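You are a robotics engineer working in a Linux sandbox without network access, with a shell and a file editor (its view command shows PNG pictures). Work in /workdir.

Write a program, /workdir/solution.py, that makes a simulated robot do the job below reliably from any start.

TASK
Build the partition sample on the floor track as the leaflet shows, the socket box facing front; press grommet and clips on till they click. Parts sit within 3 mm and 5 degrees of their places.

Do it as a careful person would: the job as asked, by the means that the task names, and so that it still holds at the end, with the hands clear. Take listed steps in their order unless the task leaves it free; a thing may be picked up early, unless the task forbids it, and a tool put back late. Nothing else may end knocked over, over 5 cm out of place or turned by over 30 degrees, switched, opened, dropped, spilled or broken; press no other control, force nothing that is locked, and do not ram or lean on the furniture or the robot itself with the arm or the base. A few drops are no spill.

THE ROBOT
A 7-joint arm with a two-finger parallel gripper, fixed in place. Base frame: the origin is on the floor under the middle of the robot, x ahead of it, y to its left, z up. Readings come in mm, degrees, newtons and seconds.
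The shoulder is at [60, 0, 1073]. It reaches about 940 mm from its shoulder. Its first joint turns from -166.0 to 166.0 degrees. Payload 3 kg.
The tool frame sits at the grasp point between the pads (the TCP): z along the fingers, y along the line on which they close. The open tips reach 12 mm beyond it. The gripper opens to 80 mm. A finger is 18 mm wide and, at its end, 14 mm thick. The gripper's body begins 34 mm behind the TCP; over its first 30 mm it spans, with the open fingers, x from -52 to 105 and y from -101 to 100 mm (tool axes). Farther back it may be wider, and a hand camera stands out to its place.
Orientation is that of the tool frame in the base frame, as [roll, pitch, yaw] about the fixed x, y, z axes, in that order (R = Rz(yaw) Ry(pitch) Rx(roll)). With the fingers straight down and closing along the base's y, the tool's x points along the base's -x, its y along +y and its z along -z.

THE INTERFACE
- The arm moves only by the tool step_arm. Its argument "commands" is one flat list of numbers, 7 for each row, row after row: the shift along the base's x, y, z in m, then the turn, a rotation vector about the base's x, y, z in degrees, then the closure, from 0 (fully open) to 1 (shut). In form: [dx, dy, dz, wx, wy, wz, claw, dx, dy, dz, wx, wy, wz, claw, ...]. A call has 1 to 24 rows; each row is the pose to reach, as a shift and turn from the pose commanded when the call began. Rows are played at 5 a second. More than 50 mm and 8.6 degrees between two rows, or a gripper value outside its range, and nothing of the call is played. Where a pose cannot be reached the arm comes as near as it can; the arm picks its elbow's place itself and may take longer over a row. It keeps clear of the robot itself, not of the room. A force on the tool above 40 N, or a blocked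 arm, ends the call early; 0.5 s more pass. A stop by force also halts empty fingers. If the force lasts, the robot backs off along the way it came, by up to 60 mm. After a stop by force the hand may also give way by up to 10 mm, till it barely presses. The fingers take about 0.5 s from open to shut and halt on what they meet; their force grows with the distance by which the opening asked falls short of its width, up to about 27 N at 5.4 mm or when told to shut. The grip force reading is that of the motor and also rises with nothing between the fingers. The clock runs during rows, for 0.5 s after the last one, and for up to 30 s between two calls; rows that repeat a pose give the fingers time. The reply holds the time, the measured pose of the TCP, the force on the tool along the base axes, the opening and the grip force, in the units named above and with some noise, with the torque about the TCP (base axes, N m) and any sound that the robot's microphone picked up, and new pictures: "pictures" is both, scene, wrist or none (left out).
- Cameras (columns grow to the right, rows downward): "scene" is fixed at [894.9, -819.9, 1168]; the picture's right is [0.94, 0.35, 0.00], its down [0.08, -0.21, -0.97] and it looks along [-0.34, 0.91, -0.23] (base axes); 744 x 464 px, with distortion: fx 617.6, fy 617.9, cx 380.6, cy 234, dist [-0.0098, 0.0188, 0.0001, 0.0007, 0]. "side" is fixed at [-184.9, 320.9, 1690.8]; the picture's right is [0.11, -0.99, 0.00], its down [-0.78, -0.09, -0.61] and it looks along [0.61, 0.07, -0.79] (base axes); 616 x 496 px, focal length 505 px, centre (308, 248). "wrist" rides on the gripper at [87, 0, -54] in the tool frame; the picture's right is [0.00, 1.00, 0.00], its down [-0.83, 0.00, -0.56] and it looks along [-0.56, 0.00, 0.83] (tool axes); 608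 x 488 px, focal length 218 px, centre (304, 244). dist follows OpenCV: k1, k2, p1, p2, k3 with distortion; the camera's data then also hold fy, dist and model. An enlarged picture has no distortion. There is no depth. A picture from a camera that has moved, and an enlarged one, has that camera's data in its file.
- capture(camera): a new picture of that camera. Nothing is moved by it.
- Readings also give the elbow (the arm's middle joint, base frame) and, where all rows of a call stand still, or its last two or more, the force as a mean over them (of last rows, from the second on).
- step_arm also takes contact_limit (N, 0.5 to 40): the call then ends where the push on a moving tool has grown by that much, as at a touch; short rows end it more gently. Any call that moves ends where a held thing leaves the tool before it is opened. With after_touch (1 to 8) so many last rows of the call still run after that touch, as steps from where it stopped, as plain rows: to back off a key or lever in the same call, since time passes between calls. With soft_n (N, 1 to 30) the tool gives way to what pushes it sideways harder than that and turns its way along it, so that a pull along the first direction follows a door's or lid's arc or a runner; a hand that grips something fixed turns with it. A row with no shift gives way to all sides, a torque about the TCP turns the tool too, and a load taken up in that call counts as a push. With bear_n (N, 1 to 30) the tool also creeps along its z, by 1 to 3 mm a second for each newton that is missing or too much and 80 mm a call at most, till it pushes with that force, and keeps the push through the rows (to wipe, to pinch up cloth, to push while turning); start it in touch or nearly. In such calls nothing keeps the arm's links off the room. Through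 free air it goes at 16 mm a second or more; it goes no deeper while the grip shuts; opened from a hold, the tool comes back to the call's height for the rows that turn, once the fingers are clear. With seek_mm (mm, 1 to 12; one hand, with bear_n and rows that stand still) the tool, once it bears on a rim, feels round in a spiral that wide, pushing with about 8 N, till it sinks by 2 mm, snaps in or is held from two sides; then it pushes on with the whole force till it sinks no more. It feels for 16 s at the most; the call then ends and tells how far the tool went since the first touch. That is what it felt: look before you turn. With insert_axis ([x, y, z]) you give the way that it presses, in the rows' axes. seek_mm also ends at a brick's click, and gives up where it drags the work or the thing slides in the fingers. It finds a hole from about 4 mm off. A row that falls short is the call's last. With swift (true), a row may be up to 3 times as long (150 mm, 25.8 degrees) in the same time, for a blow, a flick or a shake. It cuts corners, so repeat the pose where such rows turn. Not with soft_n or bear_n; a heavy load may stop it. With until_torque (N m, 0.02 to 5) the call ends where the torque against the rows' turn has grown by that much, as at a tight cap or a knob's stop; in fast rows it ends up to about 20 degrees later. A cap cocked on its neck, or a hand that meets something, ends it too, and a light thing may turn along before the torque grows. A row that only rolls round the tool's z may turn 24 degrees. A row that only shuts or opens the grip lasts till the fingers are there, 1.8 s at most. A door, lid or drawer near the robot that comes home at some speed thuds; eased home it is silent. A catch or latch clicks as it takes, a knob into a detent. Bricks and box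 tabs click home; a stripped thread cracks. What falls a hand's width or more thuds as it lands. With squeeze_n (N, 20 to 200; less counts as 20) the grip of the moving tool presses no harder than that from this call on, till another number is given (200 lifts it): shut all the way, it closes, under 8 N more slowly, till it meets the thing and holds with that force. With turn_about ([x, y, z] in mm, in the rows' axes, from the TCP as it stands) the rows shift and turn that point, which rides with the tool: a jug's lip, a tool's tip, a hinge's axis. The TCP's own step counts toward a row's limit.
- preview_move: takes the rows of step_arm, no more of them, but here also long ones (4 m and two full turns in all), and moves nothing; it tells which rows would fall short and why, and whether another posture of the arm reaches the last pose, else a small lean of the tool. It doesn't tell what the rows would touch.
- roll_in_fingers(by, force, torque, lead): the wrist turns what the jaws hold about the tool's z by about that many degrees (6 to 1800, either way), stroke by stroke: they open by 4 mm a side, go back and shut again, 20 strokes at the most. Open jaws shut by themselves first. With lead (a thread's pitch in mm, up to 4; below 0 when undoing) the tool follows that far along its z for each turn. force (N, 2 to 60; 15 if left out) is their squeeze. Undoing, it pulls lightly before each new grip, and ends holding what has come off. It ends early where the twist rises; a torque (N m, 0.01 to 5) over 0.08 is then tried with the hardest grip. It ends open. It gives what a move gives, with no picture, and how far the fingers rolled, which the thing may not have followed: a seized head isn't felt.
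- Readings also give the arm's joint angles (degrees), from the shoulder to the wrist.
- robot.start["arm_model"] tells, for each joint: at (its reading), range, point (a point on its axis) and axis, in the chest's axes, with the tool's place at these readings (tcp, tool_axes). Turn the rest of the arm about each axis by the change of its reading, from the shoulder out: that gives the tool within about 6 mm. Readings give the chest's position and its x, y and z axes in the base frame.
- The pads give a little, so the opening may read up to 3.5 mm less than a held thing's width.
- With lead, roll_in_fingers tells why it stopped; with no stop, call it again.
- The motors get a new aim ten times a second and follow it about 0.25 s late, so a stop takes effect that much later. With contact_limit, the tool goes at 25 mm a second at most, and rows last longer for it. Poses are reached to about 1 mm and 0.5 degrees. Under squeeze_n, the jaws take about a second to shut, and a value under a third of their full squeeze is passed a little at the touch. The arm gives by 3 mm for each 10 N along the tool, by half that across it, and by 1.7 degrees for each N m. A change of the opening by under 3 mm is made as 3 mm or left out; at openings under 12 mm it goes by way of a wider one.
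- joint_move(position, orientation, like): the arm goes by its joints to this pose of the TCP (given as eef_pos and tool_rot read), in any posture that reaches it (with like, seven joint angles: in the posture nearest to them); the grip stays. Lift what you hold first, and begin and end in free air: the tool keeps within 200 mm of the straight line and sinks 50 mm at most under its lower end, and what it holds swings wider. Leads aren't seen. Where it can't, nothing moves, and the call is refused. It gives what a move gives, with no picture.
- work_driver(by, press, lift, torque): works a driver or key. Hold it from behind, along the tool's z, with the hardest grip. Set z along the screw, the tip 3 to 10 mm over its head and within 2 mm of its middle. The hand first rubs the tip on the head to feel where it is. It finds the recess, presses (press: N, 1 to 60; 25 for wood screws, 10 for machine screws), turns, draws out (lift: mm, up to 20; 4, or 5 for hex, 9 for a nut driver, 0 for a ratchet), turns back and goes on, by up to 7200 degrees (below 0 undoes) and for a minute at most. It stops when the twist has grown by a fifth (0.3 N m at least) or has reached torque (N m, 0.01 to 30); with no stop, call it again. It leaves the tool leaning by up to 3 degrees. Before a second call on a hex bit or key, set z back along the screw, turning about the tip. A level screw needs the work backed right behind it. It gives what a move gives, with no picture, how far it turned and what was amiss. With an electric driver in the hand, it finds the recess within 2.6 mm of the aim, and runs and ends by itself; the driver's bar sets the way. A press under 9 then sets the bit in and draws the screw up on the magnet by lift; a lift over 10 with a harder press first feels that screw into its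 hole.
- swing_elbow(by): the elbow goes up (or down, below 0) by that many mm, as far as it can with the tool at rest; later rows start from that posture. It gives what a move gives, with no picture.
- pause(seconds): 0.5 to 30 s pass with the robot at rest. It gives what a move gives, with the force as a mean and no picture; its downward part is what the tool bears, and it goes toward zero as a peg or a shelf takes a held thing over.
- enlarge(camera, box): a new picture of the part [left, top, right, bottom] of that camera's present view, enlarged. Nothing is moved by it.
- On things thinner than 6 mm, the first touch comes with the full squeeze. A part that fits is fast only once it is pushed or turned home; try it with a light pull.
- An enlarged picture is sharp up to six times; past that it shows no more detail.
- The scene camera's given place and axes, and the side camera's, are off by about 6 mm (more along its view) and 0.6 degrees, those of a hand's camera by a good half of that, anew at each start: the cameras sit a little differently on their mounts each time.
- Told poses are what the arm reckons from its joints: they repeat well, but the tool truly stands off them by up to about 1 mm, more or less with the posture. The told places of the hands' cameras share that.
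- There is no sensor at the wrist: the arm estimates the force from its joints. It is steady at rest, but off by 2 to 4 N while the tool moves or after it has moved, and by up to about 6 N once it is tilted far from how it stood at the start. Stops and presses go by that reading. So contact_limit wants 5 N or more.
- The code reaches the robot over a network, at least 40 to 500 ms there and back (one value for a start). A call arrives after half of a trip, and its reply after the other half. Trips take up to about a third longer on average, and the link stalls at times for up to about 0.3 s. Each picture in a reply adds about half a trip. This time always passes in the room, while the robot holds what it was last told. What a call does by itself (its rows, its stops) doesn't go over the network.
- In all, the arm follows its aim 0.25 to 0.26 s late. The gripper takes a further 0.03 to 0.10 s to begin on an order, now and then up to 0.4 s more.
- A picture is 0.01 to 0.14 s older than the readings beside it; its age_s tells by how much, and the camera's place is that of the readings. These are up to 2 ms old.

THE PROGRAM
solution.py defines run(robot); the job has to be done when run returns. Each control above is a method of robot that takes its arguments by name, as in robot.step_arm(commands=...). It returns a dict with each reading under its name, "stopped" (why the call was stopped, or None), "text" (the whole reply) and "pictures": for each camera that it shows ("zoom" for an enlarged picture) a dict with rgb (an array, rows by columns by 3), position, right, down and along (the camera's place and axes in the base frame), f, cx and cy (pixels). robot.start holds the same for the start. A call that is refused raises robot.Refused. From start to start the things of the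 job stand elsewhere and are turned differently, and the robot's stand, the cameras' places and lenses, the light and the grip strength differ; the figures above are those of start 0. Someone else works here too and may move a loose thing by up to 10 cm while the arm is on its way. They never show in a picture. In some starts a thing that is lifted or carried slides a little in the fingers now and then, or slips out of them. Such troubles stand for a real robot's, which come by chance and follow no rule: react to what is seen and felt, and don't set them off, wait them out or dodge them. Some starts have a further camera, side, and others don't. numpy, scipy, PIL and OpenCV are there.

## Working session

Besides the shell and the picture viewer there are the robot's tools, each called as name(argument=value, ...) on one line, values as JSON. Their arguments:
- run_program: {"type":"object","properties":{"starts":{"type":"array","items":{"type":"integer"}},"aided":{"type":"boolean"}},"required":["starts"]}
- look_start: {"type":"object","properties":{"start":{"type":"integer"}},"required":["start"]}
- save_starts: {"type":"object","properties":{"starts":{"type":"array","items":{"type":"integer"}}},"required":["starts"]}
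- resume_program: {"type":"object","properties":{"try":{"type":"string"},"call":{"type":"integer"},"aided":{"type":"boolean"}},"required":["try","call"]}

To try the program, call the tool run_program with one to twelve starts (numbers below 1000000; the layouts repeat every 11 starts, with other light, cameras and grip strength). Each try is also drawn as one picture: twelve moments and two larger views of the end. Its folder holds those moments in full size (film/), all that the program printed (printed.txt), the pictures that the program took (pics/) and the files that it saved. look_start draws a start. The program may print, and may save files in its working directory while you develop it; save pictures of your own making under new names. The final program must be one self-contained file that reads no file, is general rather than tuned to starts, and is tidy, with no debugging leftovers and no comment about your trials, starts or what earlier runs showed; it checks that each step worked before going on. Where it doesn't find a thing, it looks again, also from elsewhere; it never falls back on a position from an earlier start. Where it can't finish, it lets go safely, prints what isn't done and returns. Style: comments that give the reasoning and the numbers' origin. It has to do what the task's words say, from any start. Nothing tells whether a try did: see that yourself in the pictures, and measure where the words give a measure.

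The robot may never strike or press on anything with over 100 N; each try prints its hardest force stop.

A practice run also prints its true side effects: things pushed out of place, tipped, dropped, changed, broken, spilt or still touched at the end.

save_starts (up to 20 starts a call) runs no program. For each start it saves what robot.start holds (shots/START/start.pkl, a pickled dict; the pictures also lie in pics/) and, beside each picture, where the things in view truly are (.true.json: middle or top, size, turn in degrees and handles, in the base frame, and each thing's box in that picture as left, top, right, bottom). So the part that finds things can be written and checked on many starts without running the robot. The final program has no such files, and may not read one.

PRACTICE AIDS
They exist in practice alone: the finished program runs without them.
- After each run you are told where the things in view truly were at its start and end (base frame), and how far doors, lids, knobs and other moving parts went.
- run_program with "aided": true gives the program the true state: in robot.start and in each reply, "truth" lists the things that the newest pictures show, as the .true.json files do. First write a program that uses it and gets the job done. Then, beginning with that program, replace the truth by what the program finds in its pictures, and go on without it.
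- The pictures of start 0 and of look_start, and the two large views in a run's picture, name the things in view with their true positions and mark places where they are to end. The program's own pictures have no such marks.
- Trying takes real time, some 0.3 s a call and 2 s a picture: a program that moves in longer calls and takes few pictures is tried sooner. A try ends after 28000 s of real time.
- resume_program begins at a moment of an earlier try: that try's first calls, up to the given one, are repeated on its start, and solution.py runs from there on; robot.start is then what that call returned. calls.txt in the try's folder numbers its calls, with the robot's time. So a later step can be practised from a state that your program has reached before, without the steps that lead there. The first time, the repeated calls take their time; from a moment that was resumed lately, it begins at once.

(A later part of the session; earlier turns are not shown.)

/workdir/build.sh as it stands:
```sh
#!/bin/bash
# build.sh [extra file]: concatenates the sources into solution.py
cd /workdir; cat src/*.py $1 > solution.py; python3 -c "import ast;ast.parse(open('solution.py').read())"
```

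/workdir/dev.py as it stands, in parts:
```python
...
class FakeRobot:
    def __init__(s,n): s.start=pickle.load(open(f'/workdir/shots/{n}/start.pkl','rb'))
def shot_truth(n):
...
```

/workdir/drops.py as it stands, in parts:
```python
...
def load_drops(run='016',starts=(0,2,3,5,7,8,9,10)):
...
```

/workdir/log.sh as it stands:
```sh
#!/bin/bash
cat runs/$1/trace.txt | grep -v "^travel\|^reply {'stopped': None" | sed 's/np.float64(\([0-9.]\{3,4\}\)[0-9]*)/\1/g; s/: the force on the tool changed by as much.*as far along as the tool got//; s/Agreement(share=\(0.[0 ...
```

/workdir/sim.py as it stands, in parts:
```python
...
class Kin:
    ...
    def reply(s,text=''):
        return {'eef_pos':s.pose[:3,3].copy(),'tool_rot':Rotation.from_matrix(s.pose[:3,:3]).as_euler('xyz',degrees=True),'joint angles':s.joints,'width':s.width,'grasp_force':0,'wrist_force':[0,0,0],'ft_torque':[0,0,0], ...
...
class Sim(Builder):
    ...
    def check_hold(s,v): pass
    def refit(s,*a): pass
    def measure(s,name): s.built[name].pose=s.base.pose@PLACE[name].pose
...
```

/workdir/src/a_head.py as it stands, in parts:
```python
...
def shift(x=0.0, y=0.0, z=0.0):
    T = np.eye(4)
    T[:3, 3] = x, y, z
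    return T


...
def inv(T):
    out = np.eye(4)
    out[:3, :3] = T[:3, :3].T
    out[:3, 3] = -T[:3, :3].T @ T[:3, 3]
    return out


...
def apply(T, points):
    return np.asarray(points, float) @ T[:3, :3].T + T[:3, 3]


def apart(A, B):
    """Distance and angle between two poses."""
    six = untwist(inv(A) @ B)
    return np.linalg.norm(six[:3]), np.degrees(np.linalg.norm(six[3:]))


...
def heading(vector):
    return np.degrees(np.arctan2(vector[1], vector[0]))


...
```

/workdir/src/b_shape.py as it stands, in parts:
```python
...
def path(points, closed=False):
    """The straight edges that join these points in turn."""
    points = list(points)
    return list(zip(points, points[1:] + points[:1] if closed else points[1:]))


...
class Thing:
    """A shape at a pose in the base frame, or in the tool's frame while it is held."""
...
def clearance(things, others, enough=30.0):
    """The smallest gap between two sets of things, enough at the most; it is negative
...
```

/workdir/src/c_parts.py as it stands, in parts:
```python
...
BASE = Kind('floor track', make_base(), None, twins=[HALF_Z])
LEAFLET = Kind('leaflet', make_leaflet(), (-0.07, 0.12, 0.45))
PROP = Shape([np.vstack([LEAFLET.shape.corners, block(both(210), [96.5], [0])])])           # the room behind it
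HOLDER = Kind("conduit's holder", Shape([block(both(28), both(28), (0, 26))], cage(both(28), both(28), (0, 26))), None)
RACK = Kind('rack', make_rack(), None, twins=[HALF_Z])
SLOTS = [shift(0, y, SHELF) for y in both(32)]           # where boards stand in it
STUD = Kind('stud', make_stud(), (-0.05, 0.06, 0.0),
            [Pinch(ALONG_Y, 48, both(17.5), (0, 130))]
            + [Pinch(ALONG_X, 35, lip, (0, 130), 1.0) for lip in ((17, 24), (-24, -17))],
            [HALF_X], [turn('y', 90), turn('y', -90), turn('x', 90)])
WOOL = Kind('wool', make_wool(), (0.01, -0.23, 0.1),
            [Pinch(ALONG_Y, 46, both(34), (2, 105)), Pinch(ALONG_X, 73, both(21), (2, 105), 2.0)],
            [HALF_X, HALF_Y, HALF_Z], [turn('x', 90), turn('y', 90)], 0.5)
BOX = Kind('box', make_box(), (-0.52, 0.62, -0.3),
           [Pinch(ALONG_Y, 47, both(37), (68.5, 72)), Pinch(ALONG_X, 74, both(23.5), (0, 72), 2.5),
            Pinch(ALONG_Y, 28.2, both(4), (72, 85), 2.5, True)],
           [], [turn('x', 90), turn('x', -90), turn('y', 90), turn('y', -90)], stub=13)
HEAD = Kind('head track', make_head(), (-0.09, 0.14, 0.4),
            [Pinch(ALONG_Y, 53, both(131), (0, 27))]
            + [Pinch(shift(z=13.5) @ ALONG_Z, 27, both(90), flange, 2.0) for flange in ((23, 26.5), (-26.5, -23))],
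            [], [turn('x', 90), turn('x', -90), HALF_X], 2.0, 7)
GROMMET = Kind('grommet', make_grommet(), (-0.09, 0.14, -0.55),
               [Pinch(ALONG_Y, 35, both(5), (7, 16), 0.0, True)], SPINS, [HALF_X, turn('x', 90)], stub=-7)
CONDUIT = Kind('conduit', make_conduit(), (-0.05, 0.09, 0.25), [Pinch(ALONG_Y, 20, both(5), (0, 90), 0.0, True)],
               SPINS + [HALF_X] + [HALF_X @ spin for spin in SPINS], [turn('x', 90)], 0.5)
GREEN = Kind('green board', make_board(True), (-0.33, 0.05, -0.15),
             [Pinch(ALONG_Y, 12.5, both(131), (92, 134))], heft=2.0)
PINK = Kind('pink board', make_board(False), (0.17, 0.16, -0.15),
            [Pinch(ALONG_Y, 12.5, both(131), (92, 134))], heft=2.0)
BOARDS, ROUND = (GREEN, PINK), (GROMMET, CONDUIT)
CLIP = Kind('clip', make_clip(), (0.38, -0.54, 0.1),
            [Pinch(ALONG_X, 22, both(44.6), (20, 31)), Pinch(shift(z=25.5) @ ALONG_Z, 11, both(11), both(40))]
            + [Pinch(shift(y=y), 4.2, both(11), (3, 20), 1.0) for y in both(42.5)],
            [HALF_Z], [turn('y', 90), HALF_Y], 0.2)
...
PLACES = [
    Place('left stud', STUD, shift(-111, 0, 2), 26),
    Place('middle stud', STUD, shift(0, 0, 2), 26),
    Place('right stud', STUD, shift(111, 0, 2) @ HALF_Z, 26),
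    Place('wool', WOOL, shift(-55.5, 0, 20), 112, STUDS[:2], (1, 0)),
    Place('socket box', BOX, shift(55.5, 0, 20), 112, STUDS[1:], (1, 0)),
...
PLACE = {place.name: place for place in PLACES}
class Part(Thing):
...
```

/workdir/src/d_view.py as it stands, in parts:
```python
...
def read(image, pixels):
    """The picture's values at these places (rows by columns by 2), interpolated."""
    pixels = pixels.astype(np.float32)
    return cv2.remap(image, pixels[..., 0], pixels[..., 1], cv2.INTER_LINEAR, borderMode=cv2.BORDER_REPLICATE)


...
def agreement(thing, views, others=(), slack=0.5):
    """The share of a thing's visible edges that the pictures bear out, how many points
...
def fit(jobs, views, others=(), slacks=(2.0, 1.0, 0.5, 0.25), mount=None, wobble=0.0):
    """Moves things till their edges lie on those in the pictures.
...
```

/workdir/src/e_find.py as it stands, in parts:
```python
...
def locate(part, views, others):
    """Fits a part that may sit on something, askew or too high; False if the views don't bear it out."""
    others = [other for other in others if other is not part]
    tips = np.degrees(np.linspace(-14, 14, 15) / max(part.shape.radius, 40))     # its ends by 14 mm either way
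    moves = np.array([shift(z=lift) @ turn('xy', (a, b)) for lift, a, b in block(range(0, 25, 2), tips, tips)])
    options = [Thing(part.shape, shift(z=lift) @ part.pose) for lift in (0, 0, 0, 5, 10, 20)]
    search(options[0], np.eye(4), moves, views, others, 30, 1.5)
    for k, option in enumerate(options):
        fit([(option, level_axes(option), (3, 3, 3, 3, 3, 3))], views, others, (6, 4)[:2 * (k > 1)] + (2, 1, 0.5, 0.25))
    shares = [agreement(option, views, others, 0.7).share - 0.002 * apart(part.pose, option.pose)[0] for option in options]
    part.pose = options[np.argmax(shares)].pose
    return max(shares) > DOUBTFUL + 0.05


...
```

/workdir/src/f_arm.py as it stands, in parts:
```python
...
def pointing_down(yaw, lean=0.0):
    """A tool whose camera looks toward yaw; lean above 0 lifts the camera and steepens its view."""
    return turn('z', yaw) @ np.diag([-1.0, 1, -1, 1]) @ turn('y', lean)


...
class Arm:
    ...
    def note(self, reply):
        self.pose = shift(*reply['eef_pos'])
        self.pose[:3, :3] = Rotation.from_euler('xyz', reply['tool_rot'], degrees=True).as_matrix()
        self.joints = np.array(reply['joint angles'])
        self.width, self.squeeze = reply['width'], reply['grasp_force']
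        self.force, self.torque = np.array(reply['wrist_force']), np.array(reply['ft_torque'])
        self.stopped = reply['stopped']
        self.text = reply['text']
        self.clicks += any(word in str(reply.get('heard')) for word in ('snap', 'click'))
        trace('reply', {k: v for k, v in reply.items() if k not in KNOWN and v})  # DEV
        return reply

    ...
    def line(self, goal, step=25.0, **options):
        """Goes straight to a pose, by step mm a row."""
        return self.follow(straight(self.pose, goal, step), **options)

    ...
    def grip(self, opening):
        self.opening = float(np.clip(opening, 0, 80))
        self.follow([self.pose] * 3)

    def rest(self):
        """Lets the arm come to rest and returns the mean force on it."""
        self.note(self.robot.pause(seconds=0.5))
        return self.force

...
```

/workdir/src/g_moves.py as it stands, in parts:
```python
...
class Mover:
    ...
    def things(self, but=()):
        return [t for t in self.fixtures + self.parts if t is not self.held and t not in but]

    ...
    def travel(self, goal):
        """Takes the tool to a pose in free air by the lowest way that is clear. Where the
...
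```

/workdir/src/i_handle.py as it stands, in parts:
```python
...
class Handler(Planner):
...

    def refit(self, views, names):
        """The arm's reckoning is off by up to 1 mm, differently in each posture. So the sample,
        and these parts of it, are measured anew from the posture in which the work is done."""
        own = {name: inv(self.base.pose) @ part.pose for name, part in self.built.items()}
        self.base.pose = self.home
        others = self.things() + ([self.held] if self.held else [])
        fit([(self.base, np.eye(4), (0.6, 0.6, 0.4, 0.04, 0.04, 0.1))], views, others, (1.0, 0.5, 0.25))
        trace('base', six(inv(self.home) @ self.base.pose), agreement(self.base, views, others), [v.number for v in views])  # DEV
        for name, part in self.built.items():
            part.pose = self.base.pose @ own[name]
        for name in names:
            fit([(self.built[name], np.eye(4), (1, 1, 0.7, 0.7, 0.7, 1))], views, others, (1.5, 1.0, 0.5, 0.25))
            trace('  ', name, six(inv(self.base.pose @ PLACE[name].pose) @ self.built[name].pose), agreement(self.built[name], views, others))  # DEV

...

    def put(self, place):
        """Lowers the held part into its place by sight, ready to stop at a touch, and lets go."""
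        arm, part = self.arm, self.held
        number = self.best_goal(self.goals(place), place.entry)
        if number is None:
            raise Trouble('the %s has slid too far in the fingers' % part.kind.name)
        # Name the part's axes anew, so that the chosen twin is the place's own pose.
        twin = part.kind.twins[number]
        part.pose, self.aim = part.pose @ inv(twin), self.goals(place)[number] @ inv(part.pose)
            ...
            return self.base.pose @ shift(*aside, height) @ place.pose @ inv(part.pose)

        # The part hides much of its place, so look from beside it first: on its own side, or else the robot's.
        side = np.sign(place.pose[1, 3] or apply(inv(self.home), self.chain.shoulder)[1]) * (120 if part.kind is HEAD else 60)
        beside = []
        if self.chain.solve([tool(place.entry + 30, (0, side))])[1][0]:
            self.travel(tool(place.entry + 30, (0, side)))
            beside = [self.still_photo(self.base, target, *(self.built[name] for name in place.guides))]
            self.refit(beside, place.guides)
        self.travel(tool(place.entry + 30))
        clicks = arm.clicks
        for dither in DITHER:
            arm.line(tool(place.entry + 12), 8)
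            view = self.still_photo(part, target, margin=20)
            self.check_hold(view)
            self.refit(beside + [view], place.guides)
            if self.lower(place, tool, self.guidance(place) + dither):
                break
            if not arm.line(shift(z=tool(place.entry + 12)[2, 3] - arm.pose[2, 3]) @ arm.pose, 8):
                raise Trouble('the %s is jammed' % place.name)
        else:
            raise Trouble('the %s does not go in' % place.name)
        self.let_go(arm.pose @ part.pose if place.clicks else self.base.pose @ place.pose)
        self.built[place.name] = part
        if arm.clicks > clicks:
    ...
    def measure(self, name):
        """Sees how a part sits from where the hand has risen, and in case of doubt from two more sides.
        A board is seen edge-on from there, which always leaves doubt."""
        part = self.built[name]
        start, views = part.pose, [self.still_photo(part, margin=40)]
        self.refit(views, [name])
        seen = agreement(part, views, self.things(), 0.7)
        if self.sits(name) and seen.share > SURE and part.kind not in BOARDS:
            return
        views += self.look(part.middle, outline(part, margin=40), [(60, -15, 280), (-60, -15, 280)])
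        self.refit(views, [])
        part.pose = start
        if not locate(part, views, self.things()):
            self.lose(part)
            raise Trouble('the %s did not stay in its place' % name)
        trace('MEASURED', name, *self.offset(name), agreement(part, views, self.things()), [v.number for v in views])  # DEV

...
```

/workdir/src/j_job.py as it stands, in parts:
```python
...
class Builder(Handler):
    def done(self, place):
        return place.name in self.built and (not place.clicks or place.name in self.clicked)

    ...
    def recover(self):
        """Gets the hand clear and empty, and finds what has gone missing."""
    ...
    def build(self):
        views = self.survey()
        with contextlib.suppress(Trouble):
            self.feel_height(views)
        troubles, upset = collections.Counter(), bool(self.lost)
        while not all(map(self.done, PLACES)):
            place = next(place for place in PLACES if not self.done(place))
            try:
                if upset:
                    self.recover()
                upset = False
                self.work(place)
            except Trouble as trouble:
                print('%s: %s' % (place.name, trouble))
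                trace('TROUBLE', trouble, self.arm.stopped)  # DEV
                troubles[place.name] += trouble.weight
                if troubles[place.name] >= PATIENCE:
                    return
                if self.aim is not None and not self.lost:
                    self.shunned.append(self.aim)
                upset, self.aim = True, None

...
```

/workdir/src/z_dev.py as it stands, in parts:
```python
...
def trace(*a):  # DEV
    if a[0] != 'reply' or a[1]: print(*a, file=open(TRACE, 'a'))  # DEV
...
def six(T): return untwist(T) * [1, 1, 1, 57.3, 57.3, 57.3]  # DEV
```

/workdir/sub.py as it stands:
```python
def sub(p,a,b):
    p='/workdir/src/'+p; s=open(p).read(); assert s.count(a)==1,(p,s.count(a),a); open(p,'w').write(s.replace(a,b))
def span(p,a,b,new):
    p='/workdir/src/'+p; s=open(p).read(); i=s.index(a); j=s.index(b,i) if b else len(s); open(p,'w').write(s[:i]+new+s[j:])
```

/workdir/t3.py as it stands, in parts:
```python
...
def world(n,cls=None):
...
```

run_program(starts=[60,61,62,63,64,65,66,67])

```text
start 60: the program ran to its end; ended at 1081 s after 681 calls; force stops 0; side effects: none; picture: runs/020_start60/film.png
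truly, at the start (base frame, mm): steel stud middle [37.0, 671.0, 805.0], turned -46.0 degrees; steel stud middle [161.0, 581.0, 805.0], turned 130.0 degrees; steel stud middle [406.0, 714.0, 805.0], turned 47.0 degrees; wool slab middle [632.0, 119.0, 793.0], turned -66.0 degrees; blue socket box middle [800.0, 156.0, 782.0], turned 179.0 degrees; head track middle [307.0, 353.0, 757.0], turned 126.0 degrees; white conduit middle [668.0, 173.0, 793.0], turned -135.0 degrees; green plasterboard middle [257.0, 646.0, 815.0], turned -45.0 degrees; pink plasterboard middle [302.0, 691.0, 815.0], turned -45.0 degrees; black grommet middle [605.0, 221.0, 748.0], turned 1.0 degrees; orange clip middle [447.0, 163.0, 751.0], turned -138.0 degrees; orange clip middle [729.0, 35.0, 751.0], turned 140.0 degrees
truly, at the end (base frame, mm): steel stud middle [403.0, 488.0, 825.0], turned -45.0 degrees; steel stud middle [481.0, 411.0, 825.0], turned -45.0 degrees; steel stud middle [560.0, 332.0, 825.0], turned 135.0 degrees; wool slab middle [442.0, 448.0, 831.0], turned -45.0 degrees; blue socket box middle [521.0, 371.0, 820.0], turned -45.0 degrees; head track middle [482.0, 409.0, 882.0], turned -45.0 degrees; white conduit middle [521.0, 371.0, 895.0], turned 57.0 degrees; green plasterboard middle [457.0, 387.0, 825.0], turned -45.0 degrees; pink plasterboard middle [504.0, 434.0, 825.0], turned -45.0 degrees; black grommet middle [521.0, 370.0, 893.0], turned 83.0 degrees; orange clip middle [552.0, 339.0, 888.0], turned -45.0 degrees; orange clip middle [411.0, 480.0, 888.0], turned -45.0 degrees; leaflet middle [733.0, 549.0, 873.0], turned -32.0 degrees

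start 61: the program ran to its end; ended at 1115 s after 711 calls; force stops 0; side effects: none; picture: runs/020_start61/film.png
truly, at the start (base frame, mm): steel stud middle [456.0, 574.0, 805.0], turned -169.0 degrees; steel stud middle [320.0, 753.0, 805.0], turned 19.0 degrees; steel stud middle [123.0, 633.0, 805.0], turned -23.0 degrees; wool slab middle [607.0, 370.0, 793.0], turned -121.0 degrees; blue socket box middle [698.0, 316.0, 782.0], turned 8.0 degrees; head track middle [288.0, 393.0, 757.0], turned -69.0 degrees; white conduit middle [597.0, 244.0, 793.0], turned -135.0 degrees; green plasterboard middle [186.0, 716.0, 815.0], turned -45.0 degrees; pink plasterboard middle [231.0, 762.0, 815.0], turned -45.0 degrees; black grommet middle [479.0, 180.0, 748.0], turned -46.0 degrees; orange clip middle [411.0, 231.0, 751.0], turned 12.0 degrees; orange clip middle [759.0, 200.0, 751.0], turned 178.0 degrees
truly, at the end (base frame, mm): steel stud middle [410.0, 481.0, 825.0], turned -45.0 degrees; steel stud middle [489.0, 403.0, 825.0], turned 135.0 degrees; steel stud middle [332.0, 560.0, 825.0], turned -45.0 degrees; wool slab middle [372.0, 520.0, 831.0], turned 135.0 degrees; blue socket box middle [450.0, 442.0, 820.0], turned -46.0 degrees; head track middle [410.0, 482.0, 882.0], turned -45.0 degrees; white conduit middle [449.0, 442.0, 895.0], turned 93.0 degrees; green plasterboard middle [387.0, 457.0, 825.0], turned -45.0 degrees; pink plasterboard middle [433.0, 505.0, 825.0], turned -45.0 degrees; black grommet middle [449.0, 442.0, 893.0], turned -50.0 degrees; orange clip middle [339.0, 553.0, 888.0], turned -45.0 degrees; orange clip middle [481.0, 411.0, 888.0], turned -45.0 degrees; leaflet middle [670.0,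 638.0, 873.0], turned -42.0 degrees
socket box: the box is not where it was
may be off its place: head track

start 62: the program ran to its end; ended at 1451 s after 772 calls; force stops 0; side effects: none; picture: runs/020_start62/film.png
truly, at the start (base frame, mm): steel stud middle [748.0, 341.0, 805.0], turned -125.0 degrees; steel stud middle [436.0, 323.0, 805.0], turned 60.0 degrees; steel stud middle [283.0, 420.0, 805.0], turned -2.0 degrees; wool slab middle [628.0, 141.0, 793.0], turned -176.0 degrees; blue socket box middle [580.0, -168.0, 782.0], turned -60.0 degrees; head track middle [320.0, 88.0, 757.0], turned -108.0 degrees; white conduit middle [445.0, -200.0, 793.0], turned 180.0 degrees; green plasterboard middle [488.0, 425.0, 815.0], turned -90.0 degrees; pink plasterboard middle [552.0, 425.0, 815.0], turned -90.0 degrees; black grommet middle [489.0, -299.0, 748.0], turned 37.0 degrees; orange clip middle [286.0, -246.0, 751.0], turned 29.0 degrees; orange clip middle [635.0, -67.0, 751.0], turned -95.0 degrees
truly, at the end (base frame, mm): steel stud middle [480.0, -12.0, 825.0], turned 90.0 degrees; steel stud middle [480.0, 100.0, 825.0], turned -90.0 degrees; steel stud middle [480.0, 211.0, 825.0], turned -90.0 degrees; wool slab middle [480.0, 154.0, 831.0], turned -90.0 degrees; blue socket box middle [481.0, 44.0, 820.0], turned -90.0 degrees; head track middle [480.0, 100.0, 882.0], turned -90.0 degrees; white conduit middle [480.0, 44.0, 895.0], turned -124.0 degrees; green plasterboard middle [447.0, 101.0, 825.0], turned -90.0 degrees; pink plasterboard middle [514.0, 100.0, 825.0], turned -90.0 degrees; black grommet middle [480.0, 44.0, 893.0], turned 60.0 degrees; orange clip middle [480.0, 200.0, 888.0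], turned -90.0 degrees; orange clip middle [480.0, 0.0, 888.0], turned -90.0 degrees; leaflet middle [814.0, 65.0, 873.0], turned -86.0 degrees
left clip: the arm was stopped on its way
may be off its place: pink board

start 63: the program ran to its end; ended at 1467 s after 827 calls; force stops 0; side effects: none; picture: runs/020_start63/film.png
truly, at the start (base frame, mm): steel stud middle [61.0, 555.0, 805.0], turned 177.0 degrees; steel stud middle [104.0, 661.0, 805.0], turned -25.0 degrees; steel stud middle [296.0, 797.0, 805.0], turned -134.0 degrees; wool slab middle [676.0, 240.0, 793.0], turned 118.0 degrees; blue socket box middle [668.0, 411.0, 782.0], turned 139.0 degrees; head track middle [211.0, 455.0, 757.0], turned 161.0 degrees; white conduit middle [527.0, 315.0, 793.0], turned -135.0 degrees; green plasterboard middle [115.0, 787.0, 815.0], turned -45.0 degrees; pink plasterboard middle [160.0, 832.0, 815.0], turned -45.0 degrees; black grommet middle [430.0, 653.0, 748.0], turned -130.0 degrees; orange clip middle [525.0, 425.0, 751.0], turned -26.0 degrees; orange clip middle [575.0, 231.0, 751.0], turned 53.0 degrees
truly, at the end (base frame, mm): steel stud middle [339.0, 552.0, 825.0], turned -45.0 degrees; steel stud middle [261.0, 631.0, 825.0], turned -45.0 degrees; steel stud middle [418.0, 474.0, 825.0], turned 135.0 degrees; wool slab middle [301.0, 590.0, 831.0], turned 135.0 degrees; blue socket box middle [378.0, 512.0, 820.0], turned -45.0 degrees; head track middle [339.0, 552.0, 882.0], turned -45.0 degrees; white conduit middle [378.0, 513.0, 895.0], turned -15.0 degrees; green plasterboard middle [315.0, 528.0, 825.0], turned -45.0 degrees; pink plasterboard middle [363.0, 575.0, 825.0], turned -45.0 degrees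; black grommet middle [378.0, 513.0, 893.0], turned -122.0 degrees; orange clip middle [268.0, 623.0, 888.0], turned -45.0 degrees; orange clip middle [409.0, 481.0, 888.0], turned 135.0 degrees; leaflet middle [608.0, 734.0, 873.0], turned -38.0 degrees
wool: the wool did not come away
socket box: the arm was stopped on its way
socket box: the box is not where it was
may be off its place: pink board

start 64: the program ran to its end; ended at 1405 s after 706 calls; force stops 0; side effects: none; picture: runs/020_start64/film.png
truly, at the start (base frame, mm): steel stud middle [233.0, 828.0, 805.0], turned 120.0 degrees; steel stud middle [308.0, 647.0, 805.0], turned -48.0 degrees; steel stud middle [196.0, 466.0, 805.0], turned -137.0 degrees; wool slab middle [731.0, 226.0, 793.0], turned 21.0 degrees; blue socket box middle [627.0, 318.0, 782.0], turned 41.0 degrees; head track middle [309.0, 286.0, 757.0], turned 126.0 degrees; white conduit middle [527.0, 244.0, 793.0], turned -135.0 degrees; green plasterboard middle [115.0, 716.0, 815.0], turned -45.0 degrees; pink plasterboard middle [160.0, 762.0, 815.0], turned -45.0 degrees; black grommet middle [413.0, 576.0, 748.0], turned -142.0 degrees; orange clip middle [478.0, 288.0, 751.0], turned 110.0 degrees; orange clip middle [504.0, 154.0, 751.0], turned 103.0 degrees
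truly, at the end (base frame, mm): steel stud middle [418.0, 403.0, 825.0], turned 135.0 degrees; steel stud middle [261.0, 560.0, 825.0], turned -45.0 degrees; steel stud middle [340.0, 481.0, 825.0], turned -45.0 degrees; wool slab middle [301.0, 520.0, 831.0], turned 135.0 degrees; blue socket box middle [379.0, 442.0, 820.0], turned -45.0 degrees; head track middle [339.0, 482.0, 882.0], turned -45.0 degrees; white conduit middle [378.0, 442.0, 895.0], turned 59.0 degrees; green plasterboard middle [316.0, 457.0, 825.0], turned -45.0 degrees; pink plasterboard middle [363.0, 505.0, 825.0], turned -45.0 degrees; black grommet middle [379.0, 442.0, 893.0], turned -158.0 degrees; orange clip middle [410.0, 411.0, 888.0], turned -45.0 degrees; orange clip middle [269.0, 552.0, 888.0], turned 135.0 degrees; leaflet middle [571.0, 684.0, 873.0], turned -61.0 degrees

start 65: the program ran to its end; ended at 1189 s after 708 calls; force stops 0; side effects: none; picture: runs/020_start65/film.png
truly, at the start (base frame, mm): steel stud middle [81.0, 590.0, 805.0], turned -111.0 degrees; steel stud middle [222.0, 531.0, 805.0], turned -47.0 degrees; steel stud middle [48.0, 749.0, 805.0], turned -152.0 degrees; wool slab middle [590.0, 451.0, 793.0], turned 66.0 degrees; blue socket box middle [646.0, 365.0, 782.0], turned 10.0 degrees; head track middle [205.0, 435.0, 757.0], turned -49.0 degrees; white conduit middle [527.0, 315.0, 793.0], turned -135.0 degrees; green plasterboard middle [115.0, 787.0, 815.0], turned -45.0 degrees; pink plasterboard middle [160.0, 832.0, 815.0], turned -45.0 degrees; black grommet middle [422.0, 645.0, 748.0], turned -85.0 degrees; orange clip middle [384.0, 298.0, 751.0], turned 144.0 degrees; orange clip middle [593.0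, 201.0, 751.0], turned -107.0 degrees
truly, at the end (base frame, mm): steel stud middle [261.0, 630.0, 825.0], turned -45.0 degrees; steel stud middle [418.0, 473.0, 825.0], turned 135.0 degrees; steel stud middle [339.0, 551.0, 825.0], turned -45.0 degrees; wool slab middle [301.0, 590.0, 831.0], turned 135.0 degrees; blue socket box middle [378.0, 512.0, 820.0], turned -45.0 degrees; head track middle [339.0, 552.0, 882.0], turned -45.0 degrees; white conduit middle [379.0, 512.0, 895.0], turned 103.0 degrees; green plasterboard middle [316.0, 528.0, 825.0], turned -45.0 degrees; pink plasterboard middle [363.0, 576.0, 825.0], turned -45.0 degrees; black grommet middle [378.0, 513.0, 893.0], turned -123.0 degrees; orange clip middle [410.0, 481.0, 888.0], turned -46.0 degrees; orange clip middle [268.0, 623.0, 888.0], turned 135.0 degrees; leaflet middle [638.0, 713.0, 873.0], turned -34.0 degrees
right clip: the clip is not where it was

start 66: the program ran to its end; ended at 1527 s after 839 calls; force stops 0; side effects: none; picture: runs/020_start66/film.png
truly, at the start (base frame, mm): steel stud middle [417.0, 690.0, 805.0], turned 171.0 degrees; steel stud middle [304.0, 725.0, 805.0], turned -120.0 degrees; steel stud middle [109.0, 526.0, 805.0], turned -143.0 degrees; wool slab middle [785.0, 283.0, 793.0], turned -178.0 degrees; blue socket box middle [700.0, 51.0, 782.0], turned 100.0 degrees; head track middle [248.0, 383.0, 757.0], turned -51.0 degrees; white conduit middle [597.0, 173.0, 793.0], turned -135.0 degrees; green plasterboard middle [186.0, 646.0, 815.0], turned -45.0 degrees; pink plasterboard middle [231.0, 691.0, 815.0], turned -45.0 degrees; black grommet middle [476.0, 179.0, 748.0], turned 158.0 degrees; orange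 clip middle [380.0, 161.0, 751.0], turned -118.0 degrees; orange clip middle [580.0, 382.0, 751.0], turned 36.0 degrees
truly, at the end (base frame, mm): steel stud middle [332.0, 489.0, 825.0], turned -45.0 degrees; steel stud middle [410.0, 410.0, 825.0], turned -45.0 degrees; steel stud middle [489.0, 332.0, 825.0], turned 135.0 degrees; wool slab middle [372.0, 449.0, 831.0], turned 135.0 degrees; blue socket box middle [449.0, 371.0, 820.0], turned -46.0 degrees; head track middle [410.0, 410.0, 882.0], turned -45.0 degrees; white conduit middle [449.0, 371.0, 895.0], turned -17.0 degrees; green plasterboard middle [386.0, 387.0, 825.0], turned -45.0 degrees; pink plasterboard middle [433.0, 434.0, 825.0], turned -45.0 degrees; black grommet middle [449.0, 371.0, 893.0], turned -152.0 degrees; orange clip middle [339.0, 481.0, 888.0], turned 135.0 degrees; orange clip middle [480.0, 340.0, 888.0], turned 135.0 degrees; leaflet middle [679.0, 575.0, 873.0], turned -41.0 degrees
pink board: the arm was stopped on its way
left clip: the arm was stopped on its way

start 67: the program ran to its end; ended at 1326 s after 769 calls; force stops 0; side effects: none; picture: runs/020_start67/film.png
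truly, at the start (base frame, mm): steel stud middle [178.0, 718.0, 805.0], turned 51.0 degrees; steel stud middle [-43.0, 335.0, 805.0], turned 140.0 degrees; steel stud middle [-165.0, 360.0, 805.0], turned 151.0 degrees; wool slab middle [496.0, 398.0, 793.0], turned 157.0 degrees; blue socket box middle [636.0, 641.0, 782.0], turned 130.0 degrees; head track middle [174.0, 387.0, 757.0], turned -7.0 degrees; white conduit middle [550.0, 495.0, 793.0], turned -90.0 degrees; green plasterboard middle [-75.0, 538.0, 815.0], turned 0.0 degrees; pink plasterboard middle [-75.0, 602.0, 815.0], turned 0.0 degrees; black grommet middle [484.0, 503.0, 748.0], turned -71.0 degrees; orange clip middle [431.0, 682.0, 751.0], turned -115.0 degrees; orange clip middle [366.0, 379.0, 751.0], turned 138.0 degrees
truly, at the end (base frame, mm): steel stud middle [139.0, 530.0, 825.0], turned 0.0 degrees; steel stud middle [361.0, 530.0, 825.0], turned -180.0 degrees; steel stud middle [250.0, 530.0, 825.0], turned 0.0 degrees; wool slab middle [193.0, 530.0, 831.0], turned 180.0 degrees; blue socket box middle [305.0, 531.0, 820.0], turned 0.0 degrees; head track middle [249.0, 530.0, 882.0], turned 0.0 degrees; white conduit middle [305.0, 530.0, 895.0], turned -63.0 degrees; green plasterboard middle [251.0, 497.0, 825.0], turned 0.0 degrees; pink plasterboard middle [251.0, 564.0, 825.0], turned 0.0 degrees; black grommet middle [305.0, 530.0, 893.0], turned 17.0 degrees; orange clip middle [349.0, 530.0, 888.0], turned 0.0 degrees; orange clip middle [149.0, 530.0, 888.0], turned 0.0 degrees; leaflet middle [225.0, 876.0, 873.0], turned 0.0 degrees
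```

```bash
cd /workdir && cp solution.py good_020.py; ls runs/020_start61; for s in 61 62 63; do ./log.sh 020_start$s 160 | grep "MEASURED\|^offset\|=====" | grep -A3 "===== \(head\|pink\|green\)" | grep -v "grommet\|clip"; done; ./log.sh 020_start66 200 | grep "^fallen\|^examine\|TROUBLE"
```

```text
calls.txt
film
film.png
pics
printed.txt
solution.py
trace.txt
views.pkl
===== head track
offset head track [0.57 0.4 0.88] 0.08015149109664785
--
===== green board
MEASURED green board [ 0.23 0.04 -0.78] 0.4107361203032853 A(0.89 609/746) [88, 89, 90]
offset green board [ 0.23 0.04 -0.78] 0.4107361203032853
===== pink board
MEASURED pink board [ 0.32 -0.12 -0.79] 0.7862469476606393 A(0.91 401/632) [97, 98, 99]
offset pink board [ 0.32 -0.12 -0.79] 0.7862469476606393
===== head track
offset head track [-0.09 0.16 0.65] 0.3508879877202438
--
===== green board
MEASURED green board [-0.71 -0.17 -0.01] 0.16855289095198392 A(0.78 598/733) [80, 81, 82]
offset green board [-0.71 -0.17 -0.01] 0.16855289095198392
===== pink board
MEASURED pink board [-0.03 3.72 -0.29] 2.5425312308203227 A(0.90 389/617) [93, 94, 95]
offset pink board [-0.03 3.72 -0.29] 2.5425312308203227
===== head track
offset head track [-0.3 0.19 0.62] 0.40994038283462975
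--
===== green board
MEASURED green board [-0.74 -0.45 -0.48] 0.1935637024282579 A(0.82 596/733) [120, 121, 122]
offset green board [-0.74 -0.45 -0.48] 0.1935637024282579
===== pink board
MEASURED pink board [-0.66 3.28 -1.08] 2.4131523327698354 A(0.76 380/609) [129, 130, 131]
offset pink board [-0.66 3.28 -1.08] 2.4131523327698354
TROUBLE the arm was stopped on its way stopped in row 20: the held thing left the tool; the commanded pose is now the measured one
fallen pink board [(0.56, -6, 0, array([463., 490., 807.])), (0.36, -6, -1, array([462., 494., 815.])), (0.6, -2, 0, array([460., 486., 807.])), (0.56, -6, 0, array([463., 490., 807.]))]
examine pink board 0.59 [-17.89 94.14 49.26] up [-0. -0. 1.] low 0.2 [93, 94]
fallen pink board [(0.57, -6, 0, array([463., 490., 807.])), (0.57, -6, 0, array([463., 490., 807.])), (0.57, -6, 0, array([463., 490., 807.])), (0.57, -6, 0, array([463., 490., 807.]))]
examine pink board 0.60 [-17.81 94.09 49.15] up [0. 0. 1.] low 0.1 [99, 100]
fallen clip [(0.69, 6, -4, array([610., 351., 749.])), (0.68, 6, -2, array([609., 350., 750.]))]
examine clip 0.84 [184.18 99.23 -7.74] up [-0.99 -0. 0.12] low -2.6 [105, 106]
TROUBLE the arm was stopped on its way stopped in row 5: the held thing left the tool; the commanded pose is now the measured one
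fallen clip [(0.74, 6, -1, array([608., -29., 754.])), (0.74, 6, -1, array([608., -29., 754.])), (0.74, 6, -1, array([608., -29., 754.]))]
examine clip 0.92 [ 451.16 -169.99 -3.2 ] up [-0. 0. -1.] low -0.5 [123, 124]
```

```bash
cd /workdir && ./log.sh 020_start61 160 | grep "^ head track\|=====" | tail -22; ./log.sh 020_start62 200 | grep -A12 "===== pink" | tail -5;  ./log.sh 020_start62 200 | grep -B8 "MEASURED pink"
```

```text
===== left stud
===== middle stud
===== right stud
===== wool
===== socket box
===== socket box
===== head track
 head track [ 0.58 0.38 0.88 -0.06 -0.04 0.03] A(0.92 248/248)
===== grommet
 head track [0.55 0.19 0.27 0.32 0.05 0. ] A(0.90 207/258)
 head track [ 0.22 0.2 0.27 0.35 -0.02 -0.05] A(0.86 363/454)
===== conduit
===== green board
===== pink board
===== left clip
 head track [-0.41 0.16 0.19 0.28 0.66 0. ] A(0.94 149/174)
 head track [-0.5 0.34 0.21 0.69 0. 0.02] A(0.94 227/334)
===== right clip
 head track [-1.16 -0.6 0.84 0.64 0.4 0.71] A(0.78 104/272)
 head track [-0.88 -1.64 1.46 0.48 0.09 0.12] A(0.84 165/473)
base [-0.29 -0.66 -0.51 -0.01 0.01 0.08] A(0.66 286/1220) [86, 87]
reply {'stopped': "stopped in row 10"}
down pink board aim [0. 0.] height 19.1 stopped in row 10 [ 0.6 -2.3 -2.1] [0.03 0.13 0.15] 12.2 1
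hold pink board [-0. 0.06 0.83 0. -0.08 -0.06] 0.90 64 88 12.2 2 [0.88 0.89 0.89]
heights 18.648559776307053 18.781089717583537 18.913619658860014
base [-0.37 -0.44 -0.15 0. 0. 0.07] A(0.62 288/1220) [86, 91]
down pink board aim [0.9 0. ] height 13.5 None [-0.5 -0.6 -2.4] [0.08 0.1 0.14] 12.2 1
hold pink board [-0.08 -0.08 0.28 -0. 0.56 0.16] 0.93 64 92 12.2 0 [0.89 0.89 0.89]
heights 12.31876323441324 13.387994027246119 14.457224820078988
base [ 0. -0.68 0.43 0.03 -0. 0.09] A(0.68 166/547) [93]
 pink board [-0.6 0.33 0.59 -0.38 -0.64 -0.16] A(0.94 124/124)
reply {'out of reach, approached as far as the arm can': 'row 1'}
base [ 0.05 -0.25 -0. 0. 0.01 -0. ] A(0.76 522/1680) [93, 94, 95]
MEASURED pink board [-0.03 3.72 -0.29] 2.5425312308203227 A(0.90 389/617) [93, 94, 95]
```

```bash
cd /workdir && cat > e1.py <<'EOF'
from sub import *
sub('e_find.py','''    shares = [agreement(option, views, others, 0.7).share - 0.002 * apart(part.pose, option.pose)[0] for option in options]
''','''    # A board's foot, hidden by its rail, would otherwise settle on the rail's edges and cut through it.
    shares = [agreement(option, views, others, 0.7).share - 0.002 * apart(part.pose, option.pose)[0] for option in options]
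    cuts = np.array([np.clip(-clearance([option], others, 0), 1.5, 4) for option in options])
    shares -= 0.1 * (cuts - cuts.min())
''')
span('i_handle.py','    def refit(','    def put(','''    def refit(self, views):
        """The arm's reckoning is off by up to 1 mm, differently in each posture. So the sample
        is measured anew from the posture in which the work is done."""
        own = {name: inv(self.base.pose) @ part.pose for name, part in self.built.items()}
        self.base.pose = self.home
        fit([(self.base, np.eye(4), (0.6, 0.6, 0.4, 0.04, 0.04, 0.1))], views, self.in_view(), (1.0, 0.5, 0.25))
        trace('base', six(inv(self.home) @ self.base.pose), agreement(self.base, views, self.in_view()), [v.number for v in views])  # DEV
        for name, part in self.built.items():
            part.pose = self.base.pose @ own[name]

    def in_view(self):
        return self.things() + ([self.held] if self.held else [])

    def seen_at(self, part, views):
        """The pose that the views give a part of the sample, which has only its fit's play."""
        copy, others = Thing(part.shape, part.pose), [thing for thing in self.in_view() if thing is not part]
        fit([(copy, np.eye(4), (1, 1, 0.7, 0.7, 0.7, 1))], views, others, (1.5, 1.0, 0.5, 0.25))
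        trace('  ', part.kind.name, six(inv(part.pose) @ copy.pose), agreement(copy, views, others))  # DEV
        return copy.pose

    def guidance(self, place, views):
        """How far the parts that guide this one stand off their places where it meets them (x, y).
        With the boards in, the head track's edges can't be told from theirs, so it is left as last seen."""
        mouth = place.pose[:3, 3] + (0, 0, place.entry)
        offsets = []
        for name in place.guides:
            guide, home = self.built[name], PLACE[name].pose
            pose = guide.pose if place.kind is CLIP else self.seen_at(guide, views)
            point = np.clip(apply(inv(home), mouth), guide.shape.low, guide.shape.high)
            offsets.append(apply(inv(self.base.pose) @ pose, point) - apply(home, point))
        return np.mean(offsets, axis=0)[:2] * place.along if offsets else np.zeros(2)

''')
sub('i_handle.py','self.refit(beside, place.guides)','self.refit(beside)')
sub('i_handle.py','self.refit(beside + [view], place.guides)','self.refit(beside + [view])')
sub('i_handle.py','self.guidance(place) + dither','self.guidance(place, beside + [view]) + dither')
sub('i_handle.py','''        self.refit(views, [name])
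''','''        self.refit(views)
        part.pose = self.seen_at(part, views)
''')
sub('i_handle.py','self.refit(views, [])','self.refit(views)')
EOF
python3 e1.py; ./build.sh; sed -i "s/def refit(s,\*a): pass/def refit(s,*a): pass\n    def seen_at(s,p,v): return p.pose/" sim.py
cat > t36.py <<'EOF'
from t3 import *
for n in range(11):
    m,B=world(n); L=inv(B)@m.fixtures[1].pose; f=apply(L,[(-210,-96.5,0),(210,-96.5,0)])
    sh=apply(inv(B),m.chain.shoulder)
    print(n,'leaflet foot',f[:,:2].round().ravel(),'rack',apply(inv(B),m.fixtures[3].pose[:3,3])[:2].round(),'holder',apply(inv(B),m.fixtures[2].pose[:3,3])[:2].round(),'shoulder',sh[:2].round(),'trodden',m.trodden[0].round(),m.trodden[1].round())
EOF
python3 t36.py; python3 - <<'EOF'
import sys; sys.path.insert(0,'/workdir')
from drops import *
for k,d in enumerate(load_drops()):
    if d['kind'] in BOARDS and d['truth']: t=d['truth']; print(k,d['n'],d['name'],apply(inv(d['home']),t['centre']).round(),t['tilt'],round(t['yaw']-heading(d['home'][:3,0])),'from',apply(inv(d['home']),d['spot'][:3,3]).round())
EOF
```

```text
0 leaflet foot [-129.  195.  290.  225.] rack [-325.   40.] holder [301. -35.] shoulder [  43. -538.] trodden [-415. -226.] [503. 371.]
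1 leaflet foot [-235.  250.  185.  250.] rack [-325.   40.] holder [300. -35.] shoulder [-190. -530.] trodden [-442. -225.] [428. 396.]
2 leaflet foot [-258.  262.  151.  167.] rack [-325.   40.] holder [300. -34.] shoulder [ 108. -588.] trodden [-415. -224.] [455. 404.]
3 leaflet foot [-195.  247.  225.  254.] rack [-325.   40.] holder [299. -35.] shoulder [  92. -587.] trodden [-448. -235.] [340. 400.]
4 leaflet foot [-127.  224.  293.  231.] rack [-325.   40.] holder [299. -35.] shoulder [  92. -688.] trodden [-415. -250.] [432. 378.]
5 leaflet foot [-103.  135.  306.  229.] rack [-325.   40.] holder [300. -36.] shoulder [  -7. -588.] trodden [-516. -218.] [460. 372.]
6 leaflet foot [-132.  188.  287.  210.] rack [-325.   40.] holder [300. -34.] shoulder [  92. -587.] trodden [-415. -226.] [487. 356.]
7 leaflet foot [-168.  223.  251.  252.] rack [-325.   40.] holder [300. -35.] shoulder [ 100. -420.] trodden [-415. -229.] [416. 399.]
8 leaflet foot [-136.  198.  281.  249.] rack [-325.   40.] holder [300. -34.] shoulder [ 193. -587.] trodden [-415. -240.] [499. 394.]
9 leaflet foot [-208.  272.  196.  156.] rack [-325.   40.] holder [300. -34.] shoulder [ 142. -537.] trodden [-415. -206.] [492. 413.]
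10 leaflet foot [-90. 191. 322. 272.] rack [-325.   40.] holder [300. -34.] shoulder [ 192. -587.] trodden [-415. -213.] [474. 415.]
2 0 green board [ -83. -215.  -13.] 90 -3 from [-55. -10. -18.]
3 0 pink board [ -7. 139.   2.] 99 9 from [-28.  45. -18.]
5 2 green board [-464.   21.   69.] 170 180 from [-111.   18.  -18.]
6 2 pink board [-12.  34.  86.] 3 0 from [-10.  36. -18.]
15 5 green board [-264.  -76.   12.] 104 -5 from [-265.   17.  -18.]
16 5 pink board [-74.  44.  66.] 16 0 from [-56.  56. -18.]
26 8 green board [-266.  -67.   19.] 96 -3 from [-229.   18.  -18.]
27 8 pink board [-297.  146.    5.] 105 -3 from [-281.   71.  -18.]
29 9 green board [-351. -183.  -12.] 90 -129 from [-54.  -6. -18.]
30 9 pink board [-180.   57.   75.] 4 0 from [-245.   67.  -18.]
33 10 green board [-319.    0.   79.] 0 0 from [-315.   -3.  -18.]
34 10 pink board [-17.  36.  87.] 3 0 from [ -2.  39. -18.]
```

```bash
cd /workdir && grep -n "capture" runs/016_start0/calls.txt | head; head -3 runs/016_start0/calls.txt | cut -c1-200; python3 -c "
import pickle; s=pickle.load(open('shots/0/start.pkl','rb')); print(s.keys(), s['pictures']['wrist'].keys())"; ./log.sh 020_start60 200 | grep "^down\|^grip" | cut -c1-120 | head -30
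```

```text
337:337 575.9 s capture
379:379 648.2 s capture
423:423 719.4 s capture
464:464 788.0 s capture
542:542 924.4 s capture
1 4.9 s step_arm
2 5.8 s swing_elbow
3 7.0 s pause
dict_keys(['stopped', 'text', 'time_s', 'eef_pos', 'tool_rot', 'wrist_force', 'ft_torque', 'width', 'grasp_force', 'joint angles', 'elbow', 'chest position', 'chest axes', 'pictures', 'arm_model']) dict_keys(['position', 'right', 'down', 'along', 'f', 'cx', 'cy', 'age_s', 'rgb'])
grip stud 48 48.1 33.4 [-2.5 0.8 -1. ] off [ 0.54 -0.49 -0.15 0.02 -0.18 0.15]
down left stud aim [0. 0.] height -1.0 None [-1.6 1.7 -0.2] [-0.06 -0.15 0.13] 48.1 0
grip stud 48 48.1 33.6 [-3. 1.5 -1.8] off [ 0.12 -0.56 -0.38 -0.08 -0.14 -0.04]
down middle stud aim [0. 0.] height 0.1 None [-3.4 0.7 3.9] [-0.37 -0.18 0.13] 48.1 0
grip stud 48 48.1 33.4 [-2. 0.2 -1.7] off [ 0.25 0.66 0.69 -0.23 -0.41 -0.12]
down right stud aim [0. 0.] height -0.1 None [-1.4 1.5 0.5] [-0.13 -0.1 0.13] 48.1 0
grip wool 46 46.1 33.8 [-2.4 1.6 -0.3] off [-0.38 -0.93 -0.54 0.05 -0.25 -0.23]
down wool aim [-0.32 0. ] height -0.3 None [-3.2 2.5 0. ] [-0.29 -0.29 0.11] 46.1 0
grip box 47.0 46.4 25.0 [-2.6 1.8 -0.3] off [-0.73 -0.33 1. -0.06 -0.02 -0.42]
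down socket box aim [-0.38 0. ] height 0.2 None [-2.5 2.6 1.2] [-0.32 -0.15 0.12] 46.4 0
grip head track 53 53.1 33.5 [-1.8 1.4 -0.6] off [ 0.4 0.16 0.22 0.16 0.26 -0.11]
down head track aim [0.1 0.47] height 0.6 stopped in row 14 [-1.9 2.1 0.6] [-0.17 0.12 0.19] 53.1 0
grip grommet 35 34.2 24.8 [-2.2 0.8 -0.2] off [-0.37 -0.17 -0.4 0.05 0.04 -0.34]
down grommet aim [0.82 0.92] height 1.0 None [-2.5 2. 1.2] [-0.16 -0.02 0.06] 34.2 0
grip conduit 20 20.0 42.1 [-1.5 0.8 -1.7] off [ 0.28 -0.52 0.01 -0.24 0.03 0.22]
down conduit aim [0.92 1.03] height 0.3 None [-2.6 -0.3 3.2] [-0.11 -0.11 0.17] 20.0 1
grip green board 12.5 12.2 41.4 [-2.1 0.2 -1.7] off [-0.09 -0.2 -0.35 0.07 -0. -0.06]
down green board aim [0. 0.] height 12.3 None [-2.2 1.4 -2.9] [-0.03 -0.27 0.08] 12.2 1
grip pink board 12.5 12.2 42.1 [-2.5 0.9 -1.6] off [ 0.55 -0.61 -0.39 -0.13 0.04 -0.18]
down pink board aim [0. 0.] height 12.3 None [-2.2 1.1 -2.8] [-0.08 -0.06 0.05] 12.2 1
grip clip 4.2 2.9 42.1 [-3.2 -0.1 -2.1] off [ 1.04 0.06 0.25 -0.06 -0.05 0.25]
grip clip 22.0 21.5 24.8 [-3.3 1.4 -0.8] off [-0.21 -0.2 0.52 -0.26 0.22 -0.07]
down left clip aim [0.82 0.08] height 3.8 None [-1.9 2.3 -0.2] [-0.21 -0.28 0.09] 21.5 1
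grip clip 11.0 10.7 42.2 [-1.9 0.9 -2.4] off [ 0.45 0.22 0.26 0.45 0.06 -0.12]
grip clip 4.2 2.9 42.1 [-2.4 0.4 -3.1] off [-0.11 -0.07 -0.26 0.15 0.3 0.01]
grip clip 22.0 21.5 24.8 [-2.8 0.4 -1.3] off [ 0.38 -0.58 0.45 0. -0.46 0.08]
down right clip aim [1.66 0.48] height 3.7 None [-1.8 -0.1 -1.1] [-0.08 -0.1 0.11] 21.5 2
```

```bash
cd /workdir && cat >> src/z_dev.py <<'EOF'
def snapshot(b):  # DEV
    row = lambda t: (getattr(getattr(t, 'kind', None), 'name', 'prop'), np.array(b.arm.pose @ t.pose if t.held else t.pose))  # DEV
    state = dict(six=b.arm.mount.six, tint=b.arm.mount.tint, home=b.home, bench=b.bench, trodden=b.trodden, slots=b.slots, clicked=b.clicked, time=b.arm.time,  # DEV
                 fixtures=[row(t) for t in b.fixtures], parts=[row(t) for t in b.parts if not t.held], built={n: row(p) for n, p in b.built.items()},  # DEV
                 lost=[(k.name, p) for k, p in b.lost] + [row(t) for t in b.parts if t.held])  # DEV
    with open('states.pkl', 'ab') as f: pickle.dump(state, f)  # DEV
EOF
python3 - <<'EOF'
from sub import *
sub('j_job.py',"""self.arm.stopped)  # DEV
""","""self.arm.stopped); snapshot(self)  # DEV
""")
sub('f_arm.py',"""        self.text = reply['text']
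""","""        self.text = reply['text']
        self.time = reply.get('time_s')  # DEV
""")
EOF
cat > mkres.py <<'EOF'
"""mkres.py case [body.py] | mkres.py run:index [body.py] -> builds a solution that resumes from a saved state"""
from drops import *
import base64,os
arg=sys.argv[1]; body=open(sys.argv[2]).read() if len(sys.argv)>2 else ''
if ':' in arg:
    run,i=arg.split(':'); f=open(f'runs/{run}/states.pkl','rb')
    for _ in range(int(i)+1): S=pickle.load(f)
    n=int(run.split('start')[1]); call=[l.split()[0] for l in open(f'runs/{run}/calls.txt') if float(l.split()[1])<=S['time']+.06][-1]
else:
    D=list(load_drops()); d=D[int(arg)]; n=d['n']; run=f'016_start{n}'; k=[x for x in range(len(D)) if D[x]['n']==n].index(int(arg))
    call=[l.split()[0] for l in open(f'runs/{run}/calls.txt') if 'capture' in l][k]
    row=lambda t:(getattr(getattr(t,'kind',None),'name','prop'),t.pose); T=d['things']; P=[t for t in T if hasattr(t,'kind') and t.kind.pinches]
    feet=np.vstack([apply(inv(d['home'])@t.pose,t.shape.corners)[:,:2] for t in T]+[[(-415,-220),(400,200)]])
    S=dict(six=d['views'][0].mount.six,tint=d['views'][0].mount.tint,home=d['home'],bench=d['bench'],trodden=(feet.min(0),feet.max(0)),clicked={'grommet'},
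      slots=[t.pose@s for t in T if t.shape is RACK.shape for s in SLOTS],fixtures=[row(t) for t in T if t not in P],parts=[row(t) for t in P],
      built={pl.name:row(p) for p in P for pl in PLACES if pl.kind is p.kind and max(apart(p.pose,d['home']@pl.pose))<5},
      lost=[(d['kind'].name,shift(*d['spot'][:2,3]-d['home'][:2,3],150)@d['home'])]); S['only']=d['name']
st=pickle.load(open(f'shots/{n}/start.pkl','rb')); w=st['pictures']['wrist']
S['start']={k:st[k] for k in ('arm_model','chest position','chest axes','eef_pos','tool_rot','joint angles','width','grasp_force','wrist_force','ft_torque','stopped','text')}; S['lens']={k:v for k,v in w.items() if k!='rgb'}; S['size']=w['rgb'].shape
open('x_res.py','w').write('''

import base64
S=pickle.loads(base64.b64decode(%r))
KK={k.name:k for k in (BASE,LEAFLET,HOLDER,RACK,STUD,WOOL,BOX,HEAD,GROMMET,CONDUIT,GREEN,PINK,CLIP)}
class Wrap:
    def __init__(s,r): s.r=r; s.start=dict(S['start'],pictures={'wrist':dict(S['lens'],rgb=np.zeros(S['size'],np.uint8))})
    def __getattr__(s,k): return getattr(s.r,k)
_B=Builder
class Builder(_B):
    def __init__(b,robot):
        _B.__init__(b,Wrap(robot)); a=b.arm; a.rest(); a.opening=a.width; a.mount.six,a.mount.tint=S['six'],S['tint']
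        mk=lambda k,p: Thing(PROP,p) if k=='prop' else Part(KK[k],p)
        b.fixtures=[mk(*r) for r in S['fixtures']]; b.parts=[mk(*r) for r in S['parts']]; b.base=b.fixtures[0]
        b.home,b.bench,b.trodden,b.slots,b.clicked,b.tallest=S['home'],S['bench'],S['trodden'],S['slots'],S['clicked'],142
        b.built={n:min(b.parts,key=lambda q:np.abs(q.pose-p).sum()) for n,(k,p) in S['built'].items()}; b.lost=[(KK[k],p) for k,p in S['lost']]
    def survey(b): return []
    def feel_height(b,v): pass
if 'only' in S: PLACES[:]=[PLACE[S['only']]]
'''%base64.b64encode(pickle.dumps(S,2))+body)
os.system('./build.sh x_res.py'); print('try',run,'call',call)
EOF
cat > x_fric.py <<'EOF'
def run(robot):
    b=Builder(robot); arm=b.arm; b.recover(); board=b.parts[-1]
    H=b.home; arm.grip(0)
    def force(): return (inv(H)[:3,:3]@arm.rest()).round(1)
    def truth(): return [(apply(inv(H),t['centre']).round(1),t['tilt'],t['yaw']) for t in robot.capture(camera='wrist')['truth'] if 'green' in t['name']]
    # slide on the plate
    for name,at in (('bench',H@shift(120,-130,-18)),('board',shift(*board.middle+(0,0,6.25))@H@inv(shift(*H[:3,3]))@shift(-30,25))):
        T=at@shift(z=12)@pointing_down(90)
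        b.travel(shift(z=25)@T); arm.line(shift(z=4)@T,4); f0=force(); trace(name,'idle',f0,truth())
        for depth in (-1.5,-4):
            P=shift(z=depth)@T; arm.line(P,1.5); trace('pressed',force()-f0)
            for way in (2,4,8,16,8,4,0):
                arm.line(shift(*H[:3,0]*way)@P,2); trace(way,(inv(H)[:3,:3]@arm.force).round(1)-f0,force()-f0,truth() if way in(16,0) else '')
        arm.line(shift(z=25)@T,5)
EOF
python3 mkres.py 2 x_fric.py
```

```text
try 016_start0 call 423
```

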